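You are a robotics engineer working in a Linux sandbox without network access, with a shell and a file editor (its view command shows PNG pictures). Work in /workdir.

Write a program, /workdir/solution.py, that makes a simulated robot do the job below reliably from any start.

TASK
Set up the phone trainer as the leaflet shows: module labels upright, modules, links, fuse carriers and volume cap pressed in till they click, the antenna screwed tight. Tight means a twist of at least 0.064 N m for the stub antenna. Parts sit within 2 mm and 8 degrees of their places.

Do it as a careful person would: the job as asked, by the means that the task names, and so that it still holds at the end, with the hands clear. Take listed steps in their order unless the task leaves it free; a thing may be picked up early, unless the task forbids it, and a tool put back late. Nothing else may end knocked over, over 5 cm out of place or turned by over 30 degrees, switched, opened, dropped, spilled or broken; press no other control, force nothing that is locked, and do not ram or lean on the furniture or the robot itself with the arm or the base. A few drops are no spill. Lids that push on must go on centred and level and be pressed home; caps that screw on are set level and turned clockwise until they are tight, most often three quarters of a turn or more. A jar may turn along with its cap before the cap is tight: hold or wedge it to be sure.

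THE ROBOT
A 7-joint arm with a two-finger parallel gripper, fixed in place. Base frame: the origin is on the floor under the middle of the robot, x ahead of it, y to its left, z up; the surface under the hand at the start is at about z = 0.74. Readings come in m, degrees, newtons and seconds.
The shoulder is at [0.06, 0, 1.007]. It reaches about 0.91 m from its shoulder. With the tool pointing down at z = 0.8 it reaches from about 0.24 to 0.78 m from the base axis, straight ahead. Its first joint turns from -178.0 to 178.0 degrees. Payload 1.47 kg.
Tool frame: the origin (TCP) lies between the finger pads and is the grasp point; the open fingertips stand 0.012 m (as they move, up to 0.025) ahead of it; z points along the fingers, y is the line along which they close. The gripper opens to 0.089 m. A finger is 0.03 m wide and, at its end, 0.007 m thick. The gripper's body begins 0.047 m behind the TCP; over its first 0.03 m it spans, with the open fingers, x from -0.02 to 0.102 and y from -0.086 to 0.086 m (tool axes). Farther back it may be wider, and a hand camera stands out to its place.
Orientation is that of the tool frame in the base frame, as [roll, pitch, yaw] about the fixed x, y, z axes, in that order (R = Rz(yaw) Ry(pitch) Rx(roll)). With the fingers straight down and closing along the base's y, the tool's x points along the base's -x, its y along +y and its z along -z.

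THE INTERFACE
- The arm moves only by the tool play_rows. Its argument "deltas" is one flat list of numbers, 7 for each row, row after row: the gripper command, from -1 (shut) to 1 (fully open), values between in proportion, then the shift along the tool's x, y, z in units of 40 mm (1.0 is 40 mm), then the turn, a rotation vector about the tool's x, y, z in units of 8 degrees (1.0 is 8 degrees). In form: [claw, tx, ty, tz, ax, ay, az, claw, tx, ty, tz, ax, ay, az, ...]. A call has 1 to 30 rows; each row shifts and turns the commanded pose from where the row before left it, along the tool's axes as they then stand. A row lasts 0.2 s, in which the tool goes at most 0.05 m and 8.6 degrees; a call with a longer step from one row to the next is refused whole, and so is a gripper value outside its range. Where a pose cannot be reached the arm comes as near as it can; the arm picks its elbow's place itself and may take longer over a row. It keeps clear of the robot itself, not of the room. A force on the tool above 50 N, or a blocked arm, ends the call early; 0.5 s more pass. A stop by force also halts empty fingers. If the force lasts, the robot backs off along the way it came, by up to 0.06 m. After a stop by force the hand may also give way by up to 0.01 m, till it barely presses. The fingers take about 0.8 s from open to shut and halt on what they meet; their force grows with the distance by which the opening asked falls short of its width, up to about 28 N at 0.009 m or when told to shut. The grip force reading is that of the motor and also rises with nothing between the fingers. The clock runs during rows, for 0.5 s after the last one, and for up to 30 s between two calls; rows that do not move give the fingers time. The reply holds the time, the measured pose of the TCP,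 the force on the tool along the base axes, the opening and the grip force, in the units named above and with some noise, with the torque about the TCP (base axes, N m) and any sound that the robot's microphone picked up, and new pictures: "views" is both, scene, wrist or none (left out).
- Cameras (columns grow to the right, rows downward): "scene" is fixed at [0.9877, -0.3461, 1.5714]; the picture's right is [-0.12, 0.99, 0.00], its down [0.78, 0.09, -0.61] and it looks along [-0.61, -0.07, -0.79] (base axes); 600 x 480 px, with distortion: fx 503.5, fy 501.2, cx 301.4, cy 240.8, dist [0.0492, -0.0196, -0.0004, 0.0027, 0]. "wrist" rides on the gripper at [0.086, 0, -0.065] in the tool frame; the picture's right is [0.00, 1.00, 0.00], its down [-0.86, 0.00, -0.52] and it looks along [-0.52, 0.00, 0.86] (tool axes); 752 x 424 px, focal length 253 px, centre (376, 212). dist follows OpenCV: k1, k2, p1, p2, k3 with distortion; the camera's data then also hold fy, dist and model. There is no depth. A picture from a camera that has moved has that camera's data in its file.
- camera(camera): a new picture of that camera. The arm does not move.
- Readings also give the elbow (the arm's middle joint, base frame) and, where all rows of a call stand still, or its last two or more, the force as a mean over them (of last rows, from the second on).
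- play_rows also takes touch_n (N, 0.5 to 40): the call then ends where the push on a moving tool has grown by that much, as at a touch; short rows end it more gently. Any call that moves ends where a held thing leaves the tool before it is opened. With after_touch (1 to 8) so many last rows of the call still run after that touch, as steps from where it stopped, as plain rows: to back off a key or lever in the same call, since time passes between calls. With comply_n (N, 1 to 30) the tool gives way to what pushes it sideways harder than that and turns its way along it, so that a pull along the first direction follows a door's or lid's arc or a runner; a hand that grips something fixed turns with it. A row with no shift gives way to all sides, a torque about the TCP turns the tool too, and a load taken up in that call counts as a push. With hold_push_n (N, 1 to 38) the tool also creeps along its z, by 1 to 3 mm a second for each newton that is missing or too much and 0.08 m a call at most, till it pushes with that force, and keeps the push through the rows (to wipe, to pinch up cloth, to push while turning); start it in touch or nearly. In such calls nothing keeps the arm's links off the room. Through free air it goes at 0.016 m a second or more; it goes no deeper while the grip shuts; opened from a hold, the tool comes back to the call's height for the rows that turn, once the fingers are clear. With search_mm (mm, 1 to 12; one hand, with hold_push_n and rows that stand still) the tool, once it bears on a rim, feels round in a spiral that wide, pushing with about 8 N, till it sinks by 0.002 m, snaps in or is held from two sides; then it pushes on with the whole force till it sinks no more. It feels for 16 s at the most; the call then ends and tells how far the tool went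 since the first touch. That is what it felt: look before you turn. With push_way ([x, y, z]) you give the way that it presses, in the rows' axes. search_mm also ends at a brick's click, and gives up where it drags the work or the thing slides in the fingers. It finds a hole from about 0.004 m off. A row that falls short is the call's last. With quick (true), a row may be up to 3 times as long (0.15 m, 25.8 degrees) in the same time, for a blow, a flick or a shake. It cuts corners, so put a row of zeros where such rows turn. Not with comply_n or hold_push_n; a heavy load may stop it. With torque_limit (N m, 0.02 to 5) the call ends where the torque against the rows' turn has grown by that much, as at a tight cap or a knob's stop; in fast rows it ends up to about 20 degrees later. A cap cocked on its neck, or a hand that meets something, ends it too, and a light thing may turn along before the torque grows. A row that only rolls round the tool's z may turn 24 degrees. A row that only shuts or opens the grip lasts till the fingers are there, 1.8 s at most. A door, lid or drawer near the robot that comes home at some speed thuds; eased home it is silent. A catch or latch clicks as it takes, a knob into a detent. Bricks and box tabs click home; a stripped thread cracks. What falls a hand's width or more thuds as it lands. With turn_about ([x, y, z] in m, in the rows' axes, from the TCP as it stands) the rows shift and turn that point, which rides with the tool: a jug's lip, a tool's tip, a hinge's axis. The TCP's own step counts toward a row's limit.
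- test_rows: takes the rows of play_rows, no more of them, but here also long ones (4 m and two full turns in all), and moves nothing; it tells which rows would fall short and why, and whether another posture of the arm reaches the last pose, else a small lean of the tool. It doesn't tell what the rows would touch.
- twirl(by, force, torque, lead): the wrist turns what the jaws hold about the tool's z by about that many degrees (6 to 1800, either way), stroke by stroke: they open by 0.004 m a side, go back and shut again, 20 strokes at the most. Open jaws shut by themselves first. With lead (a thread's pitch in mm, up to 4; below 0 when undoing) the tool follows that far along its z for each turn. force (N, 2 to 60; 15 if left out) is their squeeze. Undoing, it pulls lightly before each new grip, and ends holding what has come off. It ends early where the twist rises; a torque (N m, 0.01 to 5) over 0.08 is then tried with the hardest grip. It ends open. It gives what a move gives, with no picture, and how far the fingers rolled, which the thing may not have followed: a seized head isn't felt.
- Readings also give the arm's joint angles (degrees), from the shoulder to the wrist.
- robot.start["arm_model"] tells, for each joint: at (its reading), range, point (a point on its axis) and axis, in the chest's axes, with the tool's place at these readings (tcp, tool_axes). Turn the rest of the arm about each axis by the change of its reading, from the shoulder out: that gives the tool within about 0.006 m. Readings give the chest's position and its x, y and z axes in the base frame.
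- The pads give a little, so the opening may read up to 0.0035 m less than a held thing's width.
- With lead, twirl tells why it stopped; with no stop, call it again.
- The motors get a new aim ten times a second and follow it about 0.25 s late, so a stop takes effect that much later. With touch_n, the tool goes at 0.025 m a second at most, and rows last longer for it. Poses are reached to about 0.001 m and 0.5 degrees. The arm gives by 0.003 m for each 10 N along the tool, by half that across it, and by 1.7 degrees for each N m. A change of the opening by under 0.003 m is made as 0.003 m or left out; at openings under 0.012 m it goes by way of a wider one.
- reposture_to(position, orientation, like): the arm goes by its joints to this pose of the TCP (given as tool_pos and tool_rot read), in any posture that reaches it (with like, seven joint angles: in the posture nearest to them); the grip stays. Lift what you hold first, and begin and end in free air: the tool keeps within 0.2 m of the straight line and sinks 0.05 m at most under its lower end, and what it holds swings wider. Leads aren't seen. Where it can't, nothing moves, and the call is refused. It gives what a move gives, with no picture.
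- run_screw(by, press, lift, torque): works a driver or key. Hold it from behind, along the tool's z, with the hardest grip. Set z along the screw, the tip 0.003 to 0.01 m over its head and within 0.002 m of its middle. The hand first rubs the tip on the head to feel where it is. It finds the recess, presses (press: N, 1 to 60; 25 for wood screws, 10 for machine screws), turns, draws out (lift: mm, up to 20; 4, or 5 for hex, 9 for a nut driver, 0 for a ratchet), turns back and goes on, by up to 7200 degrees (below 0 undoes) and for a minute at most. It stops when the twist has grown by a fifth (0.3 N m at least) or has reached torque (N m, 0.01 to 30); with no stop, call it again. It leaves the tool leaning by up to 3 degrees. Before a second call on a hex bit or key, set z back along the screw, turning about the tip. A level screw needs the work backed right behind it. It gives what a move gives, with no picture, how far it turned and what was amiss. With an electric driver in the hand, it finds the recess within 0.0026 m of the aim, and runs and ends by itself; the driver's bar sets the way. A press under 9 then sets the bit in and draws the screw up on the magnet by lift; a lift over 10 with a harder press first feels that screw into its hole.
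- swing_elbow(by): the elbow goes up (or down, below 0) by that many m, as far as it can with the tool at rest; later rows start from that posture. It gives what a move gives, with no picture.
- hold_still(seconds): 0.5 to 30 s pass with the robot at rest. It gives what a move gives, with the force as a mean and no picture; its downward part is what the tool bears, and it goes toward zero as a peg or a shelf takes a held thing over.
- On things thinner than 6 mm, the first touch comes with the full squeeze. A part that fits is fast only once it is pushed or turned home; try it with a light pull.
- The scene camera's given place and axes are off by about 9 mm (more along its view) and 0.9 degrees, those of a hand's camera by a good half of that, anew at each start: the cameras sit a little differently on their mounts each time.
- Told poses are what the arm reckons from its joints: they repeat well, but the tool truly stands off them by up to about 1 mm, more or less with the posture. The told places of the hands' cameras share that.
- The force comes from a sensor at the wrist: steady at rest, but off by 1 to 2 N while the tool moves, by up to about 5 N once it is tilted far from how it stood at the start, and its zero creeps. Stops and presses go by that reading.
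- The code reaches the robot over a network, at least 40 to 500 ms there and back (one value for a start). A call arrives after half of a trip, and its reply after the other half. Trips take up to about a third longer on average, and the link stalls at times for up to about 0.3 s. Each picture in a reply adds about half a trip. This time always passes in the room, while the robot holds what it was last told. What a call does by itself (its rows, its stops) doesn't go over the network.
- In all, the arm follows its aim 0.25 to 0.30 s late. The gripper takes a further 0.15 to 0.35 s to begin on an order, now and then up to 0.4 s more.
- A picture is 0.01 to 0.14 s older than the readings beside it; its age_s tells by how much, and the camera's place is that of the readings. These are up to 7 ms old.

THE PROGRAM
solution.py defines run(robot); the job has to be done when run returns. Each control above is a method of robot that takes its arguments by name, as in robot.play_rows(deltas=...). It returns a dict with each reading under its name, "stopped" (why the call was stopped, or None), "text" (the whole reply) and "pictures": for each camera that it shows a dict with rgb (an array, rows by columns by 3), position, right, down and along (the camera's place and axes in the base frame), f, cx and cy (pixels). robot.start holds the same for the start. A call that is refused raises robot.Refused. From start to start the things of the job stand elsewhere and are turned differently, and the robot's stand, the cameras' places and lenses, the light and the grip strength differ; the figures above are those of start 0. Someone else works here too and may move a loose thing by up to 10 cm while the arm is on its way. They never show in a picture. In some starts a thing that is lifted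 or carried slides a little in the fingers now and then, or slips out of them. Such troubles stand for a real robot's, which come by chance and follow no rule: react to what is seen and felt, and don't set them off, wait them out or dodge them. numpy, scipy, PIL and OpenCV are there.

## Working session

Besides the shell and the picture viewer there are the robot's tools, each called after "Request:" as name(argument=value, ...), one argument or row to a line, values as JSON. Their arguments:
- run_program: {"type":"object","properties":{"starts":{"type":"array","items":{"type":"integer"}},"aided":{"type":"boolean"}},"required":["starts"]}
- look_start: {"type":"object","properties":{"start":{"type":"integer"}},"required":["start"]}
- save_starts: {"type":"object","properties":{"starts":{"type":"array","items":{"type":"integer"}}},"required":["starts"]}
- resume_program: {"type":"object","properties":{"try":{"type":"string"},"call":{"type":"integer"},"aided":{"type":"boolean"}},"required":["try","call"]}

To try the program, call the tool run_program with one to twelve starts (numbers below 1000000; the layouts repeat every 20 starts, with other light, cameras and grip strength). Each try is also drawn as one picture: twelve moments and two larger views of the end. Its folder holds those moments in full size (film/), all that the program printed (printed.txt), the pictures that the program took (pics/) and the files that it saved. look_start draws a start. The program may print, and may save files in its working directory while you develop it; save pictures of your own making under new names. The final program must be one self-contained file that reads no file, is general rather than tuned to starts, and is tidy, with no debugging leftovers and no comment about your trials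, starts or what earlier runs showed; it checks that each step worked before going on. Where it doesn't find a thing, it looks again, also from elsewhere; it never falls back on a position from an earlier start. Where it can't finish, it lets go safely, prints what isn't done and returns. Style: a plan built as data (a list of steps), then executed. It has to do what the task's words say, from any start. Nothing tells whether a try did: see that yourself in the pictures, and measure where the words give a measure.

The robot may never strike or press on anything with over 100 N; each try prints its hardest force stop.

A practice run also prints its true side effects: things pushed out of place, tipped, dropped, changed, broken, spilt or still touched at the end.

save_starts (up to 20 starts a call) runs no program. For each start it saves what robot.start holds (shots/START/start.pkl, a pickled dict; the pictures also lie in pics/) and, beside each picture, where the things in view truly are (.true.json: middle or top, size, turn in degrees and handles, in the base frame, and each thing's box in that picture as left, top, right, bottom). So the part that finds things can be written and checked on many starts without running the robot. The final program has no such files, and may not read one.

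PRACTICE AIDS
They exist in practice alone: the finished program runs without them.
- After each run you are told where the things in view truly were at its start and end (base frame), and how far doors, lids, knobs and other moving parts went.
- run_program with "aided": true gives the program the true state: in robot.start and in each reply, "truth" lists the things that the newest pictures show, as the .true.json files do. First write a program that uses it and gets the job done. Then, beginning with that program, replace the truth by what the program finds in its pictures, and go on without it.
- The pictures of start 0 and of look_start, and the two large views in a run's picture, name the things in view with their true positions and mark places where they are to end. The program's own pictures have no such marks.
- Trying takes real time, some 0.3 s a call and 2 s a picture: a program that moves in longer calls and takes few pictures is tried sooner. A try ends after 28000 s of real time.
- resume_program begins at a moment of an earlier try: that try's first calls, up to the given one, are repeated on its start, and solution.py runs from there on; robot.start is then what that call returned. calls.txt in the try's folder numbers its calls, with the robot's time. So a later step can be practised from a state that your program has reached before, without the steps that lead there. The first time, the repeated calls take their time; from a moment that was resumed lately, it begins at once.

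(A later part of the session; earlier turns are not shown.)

```bash
cd /workdir; ls; cat build.sh; wc -l src/*.py; cat src/z_dev.py
```

```text
__pycache__
build.sh
dev
mkx.sh
pics
runs
shots
solution.py
src
start0
#!/bin/bash
# usage: build.sh [run call]
cd /workdir; cat src/[a-z]_*.py > solution.py
if [ -n "$1" ]; then sed -i "s/^RESUME = None/RESUME = ('$1', $2, ${3:-0})/" solution.py; fi
python -m py_compile solution.py && wc -l solution.py
   145 src/a_base.py
   178 src/b_shapes.py
   245 src/c_vision.py
   139 src/d_parts.py
   156 src/d_tumbled.py
    83 src/e_chain.py
   131 src/f_arm.py
   224 src/g_bench.py
   146 src/h_hand.py
   146 src/i_righter.py
   288 src/j_fitter.py
    78 src/z_dev.py
  1959 total


np.set_printoptions(suppress=True, precision=2, linewidth=200)
import builtins, time
NOTES = open('notes.txt', 'w')
def log(*a): builtins.print(*a, file=NOTES, flush=True)
def print(*a): builtins.print(*a); log(*a)
def note(*a): log("   .", *a)
class Logged:
    def __init__(s, robot): s.r = robot; s.start = robot.start; s.Refused = robot.Refused; s.n = 0; s.log = []; s.deadline = 1e99
    def __getattr__(s, name):
        def call(**k):
            if time.time() > s.deadline: log("FAILED by time"); raise SystemExit
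            r = getattr(s.r, name)(**k); s.n += 1
            extra = [l for l in r['text'].split('\n') if not l.startswith(('clock', 'tool_', 'force', 'mean force', 'moment', 'grip_w', 'finger_f', 'joint', 'elbow', 'chest', 'stops so far'))]
            extra = ['TOUCH' if 'changed by as much' in l else l for l in extra]
            s.log.append((name, k, {a: b for a, b in r.items() if a != 'pictures'}, list(r.get('pictures', {}))))
            if 'tool_pos' in r:
                B = np.array([[.7071, .7071, 0], [-.7071, .7071, 0], [0, 0, 1]])
                log('#%d %s t%.0f' % (s.n, name[:4], r['clock']), (B @ (np.array(r['tool_pos']) - (.414, -.484, .774)) * 1e3).round(1), 'F', (B @ r.get('mean force', r['force'])).round(1), 'w', r['grip_width'], 'J', np.round(r['joint angles']).astype(int), *[a for a in k if a in ('touch_n', 'search_mm')], *r.get('pictures', {}), *extra)
            return r
        return call
run_plain = run
RESUME = None
DROPS = [.4] * 8 + [.5] * 8 + [.7, .7, 1, 1]
PENDING = {}
def arm_drop(f, step):
    k = PLAN.index(step); rng = np.random.default_rng([k, int(abs(f.bench.mount[:3, 3].sum()) * 1e8)])
    PENDING.clear()
    if rng.random() < DROPS[k]: PENDING.update(mode=rng.choice(4, p=(.35, .45, .15, .05)), rng=rng)
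def provoke(f, step):
    hand, arm, bench, rng, mode = f.hand, f.arm, f.bench, PENDING['rng'], PENDING.pop('mode')
    tool = hand.tool_for(bench.seat(step)); way = np.zeros(3)
    if mode == 1:
        way = (tool[:3, 3] - arm.pose[:3, 3]) * (1, 1, 0)
        hand.hover(pose_of(tool[:3, :3], tool[:3, 3] - rng.uniform(.3, 1) * way)); way = unit(way) * .08
    if mode >= 2: hand.hover(tool)
    if mode == 3: hand.approach(bench.seat(step))
    arm.opening = arm.width + .012
    arm.move(shift(*(way + np.r_[rng.normal(0, .005, 2), 0])) @ arm.pose, step=rng.uniform(.02, .04), still=3)
    arm.move(raised(arm.pose, .02)); arm.set_opening(0.0)
    note("DROP", mode, apply(inverse(bench.panel), arm.pose[:3, 3]) * 1e3)
    raise Trouble("dropped on purpose")
insert_plain = Fitter.insert
def insert_dev(s, step):
    if 'mode' in PENDING: provoke(s, step)
    return insert_plain(s, step)
Fitter.insert = insert_dev
def run(robot):
    import pickle, traceback
    robot = Logged(robot); states = {}
    plain = lambda p: (p.kind, p.colour, p.pose, p.support, p.seen_close)
    complete, open_up = Fitter.complete, Bench.open_up
    def logged_complete(s, step):
        b = s.bench
        if b.mounted.get(step): return True
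        note("=====", robot.n, tuple(step))
        states[robot.n] = dict(mount=b.mount, white=b.white, panel=b.panel, leaflet=b.leaflet, loose=[plain(p) for p in b.loose], nests=list(b.nests), mounted={tuple(k): v for k, v in b.mounted.items()}, opening=s.arm.opening)
        if DROPS: arm_drop(s, step); robot.deadline = time.time() + 1500
        if RESUME and len(states) == 1 and RESUME[2]:
            PENDING.clear(); p = min([p for p in b.loose if (p.kind, p.colour) == (step.kind, step.colour)], key=lambda p: distance(p.pose, b.panel)); b.loose.remove(p)
            if p.model.foot: b.nests.append((p.kind, p.pose))
            s.hand.astray = s.arm.pose[:3, 3]; s.arm.opening = s.arm.width
        ok = complete(s, step)
        if not ok: print("FAILED", step)
        return ok
    def resumed(b):
        S = pickle.load(open('/workdir/runs/%s/states.pkl' % RESUME[0], 'rb')); d = S[max(k for k in S if k <= RESUME[1])]
        b.mount, b.white, b.panel, b.leaflet, b.nests, b.arm.opening = d['mount'], d['white'], d['panel'], d['leaflet'], d['nests'], d['opening']
        b.mounted = {Step(*k): v for k, v in d['mounted'].items()}
        for p in d['loose']: b.loose.append(Part(*p[:4])); b.loose[-1].seen_close = p[4]
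        b.place_leaflet(b.leaflet)
    Fitter.complete = logged_complete
    if RESUME: Bench.open_up = resumed
    try: run_plain(robot)
    finally:
        Fitter.complete, Bench.open_up = complete, open_up
        pickle.dump(robot.log, open('log.pkl', 'wb')); pickle.dump(states, open('states.pkl', 'wb'))
```

```bash
cd /workdir; cat src/a_base.py src/b_shapes.py src/c_vision.py
```

```text
"""Sets up the phone trainer as its leaflet shows.

PLAN lists the leaflet's steps. The program finds the panel and the leaflet,
calibrates the hand camera on the panel's sockets, and then takes each step:
it finds the part, grips it, measures it in the fingers, sets it on its place
and presses it till it clicks, or screws it tight.

Poses are 4 x 4 matrices; lengths are in metres. The panel's frame lies in the
middle of its face, x along the rows and y toward the heading. A part's frame
lies in the middle of its body's underside, x along its pins and z up.
"""
import contextlib
import itertools
from collections import namedtuple

import cv2
import numpy as np
from scipy.optimize import least_squares
from scipy.spatial import ConvexHull
from scipy.spatial.transform import Rotation

# ---------------------------------------------------------------- the job

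# number: the leaflet's; place: on the panel's face; finish: how the part is made fast.
Step = namedtuple("Step", "number kind colour place finish", defaults=["press"])

ROWS = (0.062, 0.0, -0.064)
MODULE_COLUMNS = (-0.126, -0.042, 0.042, 0.126)
LINK_COLUMNS = (-0.084, 0.0, 0.084)
FRONT_ROW = {"FUSE 1": -0.126, "KEY": -0.076, "FAULT": -0.026, "FUSE 2": 0.024, "BOOT": 0.074}
VOLUME_SHAFT = (0.130, -0.064)
ANTENNA_STUD = (0.146, 0.096)

PLAN = [
    Step(2, "module", "orange", (MODULE_COLUMNS[0], ROWS[0])),
    Step(2, "module", "green", (MODULE_COLUMNS[1], ROWS[0])),
    Step(2, "module", "red", (MODULE_COLUMNS[2], ROWS[0])),
    Step(2, "module", "blue", (MODULE_COLUMNS[3], ROWS[0])),
    Step(3, "module", "teal", (MODULE_COLUMNS[0], ROWS[1])),
    Step(3, "module", "yellow", (MODULE_COLUMNS[1], ROWS[1])),
    Step(3, "module", "purple", (MODULE_COLUMNS[2], ROWS[1])),
    Step(3, "module", "white", (MODULE_COLUMNS[3], ROWS[1])),
    *(Step(4, "link", "black", (x, y)) for y in ROWS[:2] for x in LINK_COLUMNS),
    Step(5, "link", "red", (FRONT_ROW["KEY"], ROWS[2])),
    Step(5, "link", "red", (FRONT_ROW["BOOT"], ROWS[2])),
    Step(6, "fuse carrier", "grey", (FRONT_ROW["FUSE 1"], ROWS[2])),
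    Step(6, "fuse carrier", "grey", (FRONT_ROW["FUSE 2"], ROWS[2])),
    Step(7, "volume cap", "black", VOLUME_SHAFT),
    Step(7, "antenna", "black", ANTENNA_STUD, "screw"),
]

PIN_OFFSET = 0.0095
PIN_LENGTH = 0.011
PANEL_FACE = (0.330, 0.226)
PANEL_HEIGHT = 0.029
LEAFLET_FACE = (0.420, 0.301)
LEAFLET_LEAN = 30.5
MAX_OPENING = 0.089
PANEL_TINT = np.array([1.0, 0.99, 0.92])
TINT_GAIN = 4
TABLE_HEIGHT = 0.745
CLEARANCE = 0.007
LEAST_ROOM, FAIR_ROOM, AMPLE_ROOM = 0.016, 0.022, 0.055
LIGHT_PUSH, GRIP_PUSH, FIRM_PUSH = 9, 17, 40
TIGHT_TWIST, AIMED_TWIST = 0.064, 0.1
EMPTY_WIDTH = 0.006
ATTEMPTS, MOVES = 8, 14
SOCKETS = np.array([
    (x + side * PIN_OFFSET, y, 0.0)
    for y, columns in zip(ROWS, (MODULE_COLUMNS + LINK_COLUMNS,) * 2 + (FRONT_ROW.values(),))
    for x in columns for side in (-1, 1)])

UP = np.array([0.0, 0.0, 1.0])


class Trouble(Exception):
    """Something did not go as planned; the step may be tried again."""


# ---------------------------------------------------------------- poses

def pose_of(rotation=np.eye(3), position=(0, 0, 0)):
    pose = np.eye(4)
    pose[:3, :3], pose[:3, 3] = rotation, position
    return pose


def shift(x, y, z):
    return pose_of(position=(x, y, z))


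def turn(axis, degrees):
    return pose_of(Rotation.from_euler(axis, degrees, degrees=True).as_matrix())


def motion(six):
    """The pose for a shift and a rotation vector."""
    return pose_of(cv2.Rodrigues(np.asarray(six[3:6], float))[0], six[:3])


def six_of(pose):
    return np.r_[pose[:3, 3], Rotation.from_matrix(pose[:3, :3]).as_rotvec()]


def inverse(pose):
    return pose_of(pose[:3, :3].T, -pose[:3, :3].T @ pose[:3, 3])


def apply(pose, points):
    return np.asarray(points) @ pose[:3, :3].T + pose[:3, 3]


def raised(pose, height):
    return shift(0, 0, height) @ pose


def level(position, yaw):
    return shift(*position) @ turn("z", yaw)


def yaw_of(pose):
    return np.degrees(np.arctan2(pose[1, 0], pose[0, 0]))


def tilt_of(pose):
    return np.degrees(np.arccos(np.clip(pose[2, 2], -1, 1)))


def distance(a, b):
    return np.linalg.norm(a[:3, 3] - b[:3, 3])


def angle(a, b):
    return np.degrees(np.linalg.norm(six_of(inverse(a) @ b)[3:]))


def between(a, b, share):
    rotation = a[:3, :3] @ motion(six_of(inverse(a) @ b) * share)[:3, :3]
    return pose_of(rotation, a[:3, 3] + share * (b[:3, 3] - a[:3, 3]))


def unit(vectors):
    return vectors / np.maximum(np.linalg.norm(vectors, axis=-1, keepdims=True), 1e-12)


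# ---------------------------------------------------------------- shapes

def outline(length, width, radius, z, x=0.0, y=0.0, spacing=0.0015):
    """Points round a rounded rectangle, counter-clockwise."""
    points = []
    half = np.array([length / 2 - radius, width / 2 - radius])
    corners = half * [(1, 1), (-1, 1), (-1, -1), (1, -1), (1, 1)]
    for k in range(4):
        arc = (k + np.linspace(0, 1, 9 if half.max() < 1e-6 else 3)) * np.pi / 2
        rim = radius * np.c_[np.cos(arc), np.sin(arc)]
        points.extend(corners[k] + rim[:-1])
        count = int(np.ceil(np.linalg.norm(corners[k + 1] - corners[k]) / spacing - 1e-6))
        points.extend(np.linspace(corners[k], corners[k + 1], count, endpoint=False) + rim[-1])
    points = np.array(points) + (x, y)
    return np.c_[points, np.full(len(points), z)]


def circle(radius, z, x=0.0):
    return outline(2 * radius, 2 * radius, radius, z, x)


def polygon(corners, sign):
    """Straight edges (start, end, sign) through corners, counter-clockwise; the sign is as for a Shape's marks."""
    return [(start, end, sign) for start, end in zip(corners, np.roll(corners, -1, 0))]


def sides(length, width, sign, y=0.0):
    return polygon(np.array([(1, 1), (-1, 1), (-1, -1), (1, -1)]) * (length / 2, width / 2) + (0, y), sign)


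def octagon(radius, sign):
    angles = np.radians(np.arange(0, 360, 45))
    return polygon(1.07 * radius * np.c_[np.cos(angles), np.sin(angles)], sign)


class Hull:
    """A convex body, as the planes that bound it."""

    def __init__(self, points):
        self.points = np.asarray(points, float)
        self.planes = np.unique(ConvexHull(self.points).equations.round(6), axis=0)

    def gap(self, points):
        """About how far points lie outside; below 0 they are inside."""
        return (points @ self.planes[:, :3].T + self.planes[:, 3]).max(-1)

    def hides(self, points, eye):
        """Whether the body stands between each point and the eye."""
        outside = points @ self.planes[:, :3].T + self.planes[:, 3] + 0.0002
        rate = (eye - points) @ self.planes[:, :3].T
        crossing = -outside / np.where(np.abs(rate) < 1e-12, 1e-12, rate)
        enters = np.where(rate < 0, crossing, 0.0).max(1)
        leaves = np.where(rate >= 0, crossing, 1.0).min(1)
        return np.maximum(enters, 0) < leaves


def box(xs, ys, zs):
    return Hull(list(itertools.product(xs, ys, zs)))


class Shape:
    """A thing as upright solids (lower rim, upper rim), marks on its top and pins below.

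    A mark is an outline, how high it stands on that, and a sign: 1 where it is
    brighter than what lies round it, -1 where it is darker.
    """

    def __init__(self, solids, marks=(), pins=()):
        self.solids, self.marks, self.pins = solids, marks, pins
        self.hulls = [Hull(np.vstack(rims)) for rims in solids]
        self.points = np.vstack([np.zeros((0, 3)), *itertools.chain(*solids, *pins)])

    def edges(self, eye):
        """Points on the edges seen from an eye, with their tangents, their signs and a number for each side."""
        found = []

        def add(points, tangents, sign=0):
            side = 4 * len(found) + np.round(np.arctan2(tangents[:, 1], tangents[:, 0]) / (np.pi / 2)) % 4
            found.append(np.c_[points, tangents, np.full(len(points), sign), side])

        def add_ring(ring, seen, sign=0):
            following = np.roll(ring, -1, 0)
            add((ring + following)[seen] / 2, unit(following - ring)[seen], sign)

        for number, (lower, upper) in enumerate([*self.solids, *self.pins]):
            outward = np.cross(np.roll(lower, -1, 0) - lower, upper - lower)
            facing = np.sum(outward * (eye - lower), 1) > 0
            if number < len(self.solids):
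                add_ring(upper, facing | (eye[2] > upper[0, 2]))
                add_ring(lower, facing | (eye[2] < lower[0, 2]))
            for k in np.flatnonzero(facing != np.roll(facing, 1)):
                count = max(int(np.linalg.norm(upper[k] - lower[k]) / 0.002), 1)
                add(np.linspace(lower[k], upper[k], count + 2)[1:-1], np.tile(unit(upper[k] - lower[k]), (count, 1)))
        for ring, height, sign in self.marks:
            facing = np.sum(np.cross(np.roll(ring, -1, 0) - ring, UP) * (eye - ring), 1) > 0
            if eye[2] > ring[0, 2]:
                add_ring(ring, facing, sign)
                add_ring(ring + height * UP, ~facing, sign)
        found = np.vstack(found) if found else np.zeros((0, 8))
        for hull in self.hulls:
            found = found[~hull.hides(found[:, :3], eye)]
        return found[:, :3], found[:, 3:6], found[:, 6], found[:, 7].astype(int)


def prism(length, width, radius, top):
    return outline(length, width, radius, 0.0), outline(length, width, radius, top)


# top: the height of its top face; foot: how far it reaches below its underside;
# lead: how far it still has to go down when it first meets its place;
# seat: how high its underside ends over the panel; sides: its sizes along x and y;
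# depth: how far the fingers may reach below its top; repeat: the turn after
# which it looks the same, 0 if it is round; tilts: the angles at which it lies
# when it has tipped over; pattern: the edges on its top.
Kind = namedtuple("Kind", "shape top foot lead seat sides depth repeat tilts pattern")

PLUG = prism(0.027, 0.012, 0.0025, 0.021)
KINDS = {
    "module": Kind(
        Shape([prism(0.036, 0.036, 0.003, 0.023)], [(outline(0.016, 0.013, 0.0002, 0.023, y=0.006), 0.001, -1)]),
        0.023, PIN_LENGTH, PIN_LENGTH, 0.0, (0.036, 0.036), 0.019, 360, (33, 90),
        sides(0.036, 0.036, 0) + sides(0.016, 0.013, -1, y=0.006)),
    "link": Kind(
        Shape([PLUG], [(outline(0.019, 0.0022, 0.0002, 0.021), 0.0007, 1)]),
        0.021, PIN_LENGTH, PIN_LENGTH, 0.0, (0.027, 0.012), 0.016, 180, (90,),
        sides(0.027, 0.012, 0) + sides(0.022, 0.003, 1)[::2]),
    "fuse carrier": Kind(
        Shape([PLUG]), 0.021, PIN_LENGTH, PIN_LENGTH, 0.0, (0.027, 0.012), 0.016, 180, (90,), sides(0.027, 0.012, 0)),
    "volume cap": Kind(
        Shape([(circle(0.011, 0.0), circle(0.0106, 0.0133))], [(circle(0.0083, 0.0135), 0.0003, 1)]),
        0.0137, 0.0, 0.01, 0.001, (0.022, 0.022), 0.010, 0, (91.5,), octagon(0.0083, 1) + octagon(0.011, 0)),
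    "antenna": Kind(
        Shape([(circle(0.0081, 0.0), circle(0.0078, 0.0098)), (circle(0.007, 0.0098), circle(0.0042, 0.0505))]),
        0.0505, 0.0, 0.0044, 0.0026, (0.0115, 0.0115), 0.0205, 0, (94.5,), None),
}

PINS = [(circle(0.0016, -PIN_LENGTH, x), circle(0.0021, 0.0, x)) for x in (-PIN_OFFSET, PIN_OFFSET)]
WHOLE_SHAPES = {kind: Shape(model.shape.solids, model.shape.marks, PINS if model.foot else ())
                for kind, model in KINDS.items()}
PANEL = Shape([], [(outline(*PANEL_FACE, 0.001, 0.0, spacing=0.005), 0.0, 1)])
LEAFLET = Shape([], [(outline(*LEAFLET_FACE, 0.001, 0.0, spacing=0.01), 0.0, 1)])
PANEL_BODY = box((-0.168, 0.168), (-0.116, 0.116), (-PANEL_HEIGHT, 0))
LEAFLET_BODY = box((-0.21, 0.21), (-0.15, 0.15), (-0.002, 0))
PANEL_RIM = np.vstack([outline(0.336, 0.232, 0.003, 0.0, spacing=0.004),
                       *(circle(0.004, 0.009) + (*place, 0) for place in (VOLUME_SHAFT, ANTENNA_STUD))])
NEST_BODIES = {kind: Hull(np.vstack(prism(0.031, min(model.sides[1], 0.03), 0.001, 0.0105)) - model.foot * UP)
               for kind, model in KINDS.items() if model.foot}


def fingertip(opening):
    """How far the fingertips stand ahead of the TCP."""
    return 0.025 - 0.013 * (opening / MAX_OPENING) ** 2.4


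def finger_boxes(opening):
    """The fingers' blades, ribs and roots as boxes (xs, ys, zs) in the tool's frame."""
    half, tip = opening / 2, fingertip(opening)
    pieces = ((0.015, 0.009, 0.0, 0.045), (0.007, 0.0155, 0.005, 0.045), (0.015, 0.04, 0.043, 0.075))
    return np.array([((-wide, wide), sorted((side * half, side * (half + thick))), (tip - back, tip - front))
                     for wide, thick, front, back in pieces for side in (-1, 1)])


def hand_boxes(opening):
    """The fingers, the wrist, the gripper's body and its camera."""
    return np.array([*finger_boxes(opening), ((-0.05, 0.05), (-0.05, 0.05), (-0.2, -0.09)),
                     ((-0.02, 0.076), (-0.086, 0.086), (-0.09, -0.047)),
                     ((0.076, 0.102), (-0.086, 0.086), (-0.09, -0.07))])


def corners_of(boxes):
    return np.array([corner for limits in boxes for corner in itertools.product(*limits)])


def box_gap(points, limits):
    """How far the nearest of some points is from a box."""
    return np.linalg.norm(points - np.clip(points, limits[:, 0], limits[:, 1]), axis=1).min()


# ---------------------------------------------------------------- pictures

NO_SOCKETS = (np.zeros((0, 3)), np.zeros((0, 2)))


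class View:
    """A picture with its camera's pose; mount corrects the pose as told, white is the panel's colour."""

    def __init__(self, picture, mount=np.eye(4), white=np.full(3, 200.0)):
        axes = np.c_[picture["right"], picture["down"], picture["along"]]
        self.told = pose_of(Rotation.from_matrix(axes).as_matrix(), picture["position"])
        self.pose = self.told @ mount
        self.focal = np.array([picture["f"], picture.get("fy", picture["f"])])
        self.centre = np.array([picture["cx"], picture["cy"]]) - 0.5
        rgb = np.ascontiguousarray(picture["rgb"])
        if picture.get("dist") is not None:
            matrix = np.diag([*self.focal, 1.0])
            matrix[:2, 2] = self.centre
            rgb = cv2.undistort(rgb, matrix, np.asarray(picture["dist"], float))
        self.rgb = cv2.GaussianBlur(rgb.astype(np.float32), (0, 0), 0.6)
        self.white, self.blockers = white, []

    @property
    def eye(self):
        return self.pose[:3, 3]

    def project(self, points, pose=None):
        local = apply(inverse(self.pose if pose is None else pose), points)
        return self.centre + self.focal * local[..., :2] / np.maximum(local[..., 2:], 1e-3)

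    def on_plane(self, pixels, z):
        """Where the rays through pixels meet a level plane."""
        flat = (np.asarray(pixels, float) - self.centre) / self.focal
        rays = np.concatenate([flat, np.ones_like(flat[..., :1])], -1) @ self.pose[:3, :3].T
        return self.eye + rays * (z - self.eye[2]) / np.minimum(rays[..., 2:], -1e-3)

    def holds(self, pixels, border=2):
        size = np.array(self.rgb.shape[1::-1])
        return np.all((pixels >= border) & (pixels <= size - 1 - border), -1)

    def sees(self, points):
        """Whether points lie in the picture and behind none of the known things."""
        seen = self.holds(self.project(points))
        for hull, pose in self.blockers:
            local = inverse(pose)
            seen &= ~hull.hides(apply(local, points), apply(local, self.eye))
        return seen

    def colours(self, pixels):
        pixels = np.asarray(pixels, np.float32)
        grid = pixels if pixels.ndim == 3 else pixels[None]
        values = cv2.remap(self.rgb, grid[..., 0], grid[..., 1], cv2.INTER_LINEAR,
                           borderMode=cv2.BORDER_REPLICATE)
        return values if pixels.ndim == 3 else values[0]

    def tones(self, points):
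        """The colours of those of the points that are in sight, as shares of white."""
        points = points[self.sees(points)]
        return self.colours(self.project(points)) / self.white if len(points) else points

    def plan_view(self, frame, xs, ys):
        """The picture laid onto a frame's plane, and where it has content."""
        pixels = self.project(apply(frame, np.dstack([*np.meshgrid(xs, ys), np.zeros((len(ys), len(xs)))])))
        return self.colours(pixels), self.holds(pixels)


def peak_offset(before, at, after):
    return 0.5 * (before - after) / np.minimum(before - 2 * at + after, -1e-9)


# A shape's edge points, the pixels at which a view shows them, the edges' normals
# there, how clear they are, and shares that give each side of the shape the same say.
Match = namedtuple("Match", "view points pixels normals weights shares")


def match_edges(view, shape, pose, reach):
    """Looks across each of a shape's edges for the picture's edge; None if hardly an edge is in sight."""
    edges = shape.edges(apply(inverse(pose), view.eye))
    seen = view.sees(apply(pose, edges[0]))
    if seen.sum() < 6:
        return None
    points, tangents, signs, numbers = (values[seen] for values in edges)
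    pixels = view.project(apply(pose, points))
    along = unit(view.project(apply(pose, points + 0.0005 * tangents)) - pixels)
    normals = np.c_[along[:, 1], -along[:, 0]]
    steps = np.arange(-reach - 1.5, reach + 1.6, 0.5)
    across = pixels[:, None] + steps[:, None] * normals[:, None]
    profile = sum(view.colours(across + side * along[:, None]) for side in (-1, 0, 1)) / 3
    change = (profile[:, 4:] - profile[:, :-4]) / (profile[:, 4:] + profile[:, :-4] + 80).mean(2, keepdims=True)
    tint = np.minimum(TINT_GAIN * change.std(2), 0.08)
    strength = np.where(signs[:, None] == 0, np.sqrt((change ** 2).mean(2) + tint ** 2), signs[:, None] * change.mean(2))
    steps = steps[3:-3]
    inner = strength[:, 1:-1]
    peaks = (inner >= strength[:, :-2]) & (inner > strength[:, 2:])
    merit = peaks * np.sqrt(np.maximum(inner, 0)) * np.exp(-0.5 * (steps / reach) ** 2)
    best, rows = merit.argmax(1), np.arange(len(points))
    around = [strength[rows, best + k] for k in range(3)]
    offsets = steps[best] + 0.5 * np.clip(peak_offset(*around), -1, 1)
    weights = np.clip((around[1] - 0.012) / 0.05, 0, 1) * peaks[rows, best]
    shares = 1 / np.maximum(np.bincount(numbers)[numbers], 5)
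    return Match(view, points, pixels + offsets[:, None] * normals, normals, weights, shares)


def fit_shape(views, shape, pose, spread, reaches=(5, 3, 2, 1.5, 1.5), frame=None, anchors=NO_SOCKETS):
    """Moves a shape's pose till its edges lie on those in some pictures.

    spread tells how far it may be off: three shifts and three turns (degrees)
    along the axes of frame. anchors are points of the shape with the pixels at
    which the first view saw them. Gives the pose and the share of its edges that fit.
    """
    pivot = pose_of((pose if frame is None else frame)[:3, :3], pose[:3, 3])
    rest = inverse(pivot) @ pose
    scale = np.r_[spread[:3], np.radians(spread[3:])]
    state, support, count = np.zeros(6), 0.0, 2 * len(anchors[0])
    fixed = Match(views[0], *(np.repeat(values, 2, 0) for values in anchors), np.tile(np.eye(2), (count // 2, 1)),
                  np.full(count, 8.0), np.zeros(count))

    def placed(values):
        return pivot @ motion(values * scale) @ rest

    def misses(values):
        pose = placed(values)
        return np.concatenate([np.sum((match.view.project(apply(pose, match.points)) - match.pixels) * match.normals, 1)
                               for match in matches])

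    for reach in reaches:
        matches = [fixed, *filter(None, (match_edges(view, shape, placed(state), reach) for view in views))]
        weights = np.concatenate([match.weights for match in matches])
        shares = np.concatenate([match.shares for match in matches])
        miss = misses(state)
        slopes = np.stack([(misses(state + 0.01 * step) - miss) / 0.01 for step in np.eye(6)], 1)
        change = np.zeros(6)
        for width in (0.6 * reach, 0.35 * reach, 0.3 * reach):
            trust = weights / (1 + ((miss + slopes @ change) / width) ** 2) ** 2
            change = np.linalg.solve(slopes.T @ (trust[:, None] * slopes) + np.eye(6),
                                     -slopes.T @ (trust * miss) - state)
        state += change
        fits = np.minimum(1.5 * weights, 1) / (1 + (miss + slopes @ change) ** 4)
        support = np.average(fits, weights=shares) if shares.any() else 0.0
    return placed(state), support


def best_fit(view, shape, poses, spread, frame=None):
    """The best of the fits that begin at several poses."""
    return max((fit_shape([view], shape, pose, spread, (3.5, 2, 1.5), frame) for pose in poses), key=lambda fit: fit[1])


def edge_field(rgb):
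    """A picture's slopes of brightness, and the tensor (xx, xy, yy) that tells which way its edges face."""
    gy, gx = np.gradient(cv2.GaussianBlur(np.log(rgb + 40), (0, 0), 0.8), axis=(0, 1))
    pale = gx[..., :2].mean(2), gy[..., :2].mean(2)
    gx, gy = (slope + (TINT_GAIN - 1) * (slope - slope.mean(2, keepdims=True)) for slope in (gx, gy))
    energy = (gx ** 2 + gy ** 2).mean(2) + 0.02 ** 2
    return pale, [(a * b).mean(2) / energy for a, b in ((gx, gx), (gx, gy), (gy, gy))]


def scan(view, frame, spans, cell, pattern, yaws):
    """Slides and turns a pattern of straight edges over a frame's plane.

    Gives the places where all of the edges show, as (merit, pose), best first.
    """
    margin = int(max(np.hypot(*end) for edge in pattern for end in edge[:2]) / cell) + 2
    columns, rows = (int(span / cell) for span in spans)
    rgb, inside = view.plan_view(frame, *(np.arange(-n - margin, n + margin + 1) * cell for n in (columns, rows)))
    (pale_x, pale_y), (xx, xy, yy) = edge_field(rgb)
    merits = []
    for yaw in yaws:
        rotation, total = turn("z", yaw)[:2, :2], 0.0
        for start, end, sign in pattern:
            ny, nx = (float(value) for value in rotation @ unit(end - start) * (1, -1))
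            if sign:
                rise = np.maximum(sign * (nx * pale_x + ny * pale_y), 0)
                response = rise ** 2 / (pale_x ** 2 + pale_y ** 2 + 0.02 ** 2)
            else:
                response = nx * nx * xx + 2 * nx * ny * xy + ny * ny * yy
            response = np.where(inside, response, np.float32(0.3))
            count = int(np.clip(np.linalg.norm(end - start) / cell / 2, 2, 12))
            spots = np.round(np.linspace(start, end, count + 2)[1:-1] @ rotation.T / cell).astype(int) + margin
            seen = sum(response[y:y + 2 * rows + 1, x:x + 2 * columns + 1] for x, y in spots) / count
            total = total + np.log(0.1 + 0.9 * seen)
        merits.append(np.exp(total / len(pattern)))
    best, turned = np.max(merits, 0), np.argmax(merits, 0)
    peaks = np.argwhere((best == cv2.dilate(best, np.ones((margin, margin)))) & (best > 0.45))
    return sorted(((best[y, x], frame @ level(((x - columns) * cell, (y - rows) * cell, 0), yaws[turned[y, x]]))
                   for y, x in peaks), key=lambda found: -found[0])


# ---------------------------------------------------------------- the panel

def find_panel(view, around, span, heights):
    """The panel's pose in a picture, but for a half turn, or None."""
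    found = [place for height in heights for place in
             scan(view, shift(*around[:2], height), (span, span), 0.004, sides(*PANEL_FACE, 1), range(0, 180, 3))]
    merit, pose = max(found, key=lambda place: place[0], default=(0, None))
    if merit < 0.6:
        return None
    pose, support = fit_shape([view], PANEL, pose, (0.01, 0.01, 0.005, 0.3, 0.3, 3), (6, 4, 2, 1.5))
    return level(pose[:3, 3], yaw_of(pose)) if support > 0.5 else None


def find_sockets(view, panel, reach):
    """The free sockets that show: their points and pixels. Together they may lie up to reach off their places."""
    cell, half, near = 0.0004, 15, 8
    slack = int(reach / cell) + near
    radius = np.hypot(*np.meshgrid(*[np.arange(-half, half + 1) * cell] * 2))
    pattern = cv2.GaussianBlur(np.digitize(radius, (0.0024, 0.0043)).astype(np.float32) ** 0.75, (0, 0), 1.2)
    steps = np.arange(-half - slack, half + slack + 1) * cell
    sockets, merits = SOCKETS[view.sees(apply(panel, SOCKETS))], []
    votes = np.zeros((2 * slack + 1,) * 2)
    for socket in sockets:
        rgb, inside = view.plan_view(panel @ shift(*socket), steps, steps)
        whole = cv2.erode(inside.astype(np.uint8), np.ones_like(pattern, np.uint8))[half:-half, half:-half]
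        merits.append(cv2.matchTemplate(rgb.mean(2), pattern, cv2.TM_CCOEFF_NORMED) * whole)
        votes += cv2.GaussianBlur(np.maximum(merits[-1] - 0.8, 0), (0, 0), 4)
    votes = votes[near:-near, near:-near]
    top, left = np.unravel_index(votes.argmax(), votes.shape)
    points, pixels = [], []
    for socket, merit in zip(sockets, merits):
        merit = merit[top:top + 2 * near + 1, left:left + 2 * near + 1]
        row, column = np.unravel_index(merit.argmax(), merit.shape)
        if 0 < row < 2 * near and 0 < column < 2 * near and merit[row, column] > 0.87 and merit.all():
            dx = left + column - slack + peak_offset(*merit[row, column - 1:column + 2])
            dy = top + row - slack + peak_offset(*merit[row - 1:row + 2, column])
            points.append(socket)
            pixels.append(view.project(apply(panel, socket + (dx * cell, dy * cell, 0))))
    return np.reshape(points, (-1, 3)), np.reshape(pixels, (-1, 2))


def calibrate(views, sightings, panel):
    """The hand camera's true place on its mount and the panel's pose, from sockets seen in several views."""
    def unpack(values):
        return motion(values[:6]), level(panel[:3, 3] + values[6:9], yaw_of(panel) + np.degrees(values[9]))

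    def misses(values):
        mount, place = unpack(values)
        slack = values[10:].reshape(-1, 6)
        seen = [view.project(apply(place, points), view.told @ mount @ motion(off)) - pixels
                for view, (points, pixels), off in zip(views, sightings, slack)]
        return np.r_[np.vstack(seen).ravel() / 0.15, values[:3] / 0.005,
                     (slack / np.repeat([0.0003, 0.001], 3)).ravel()]

    result = least_squares(misses, np.zeros(10 + 6 * len(views)), loss="soft_l1", x_scale=0.001)
    return (*unpack(result.x), np.median(np.abs(result.fun)) * 0.15)
```

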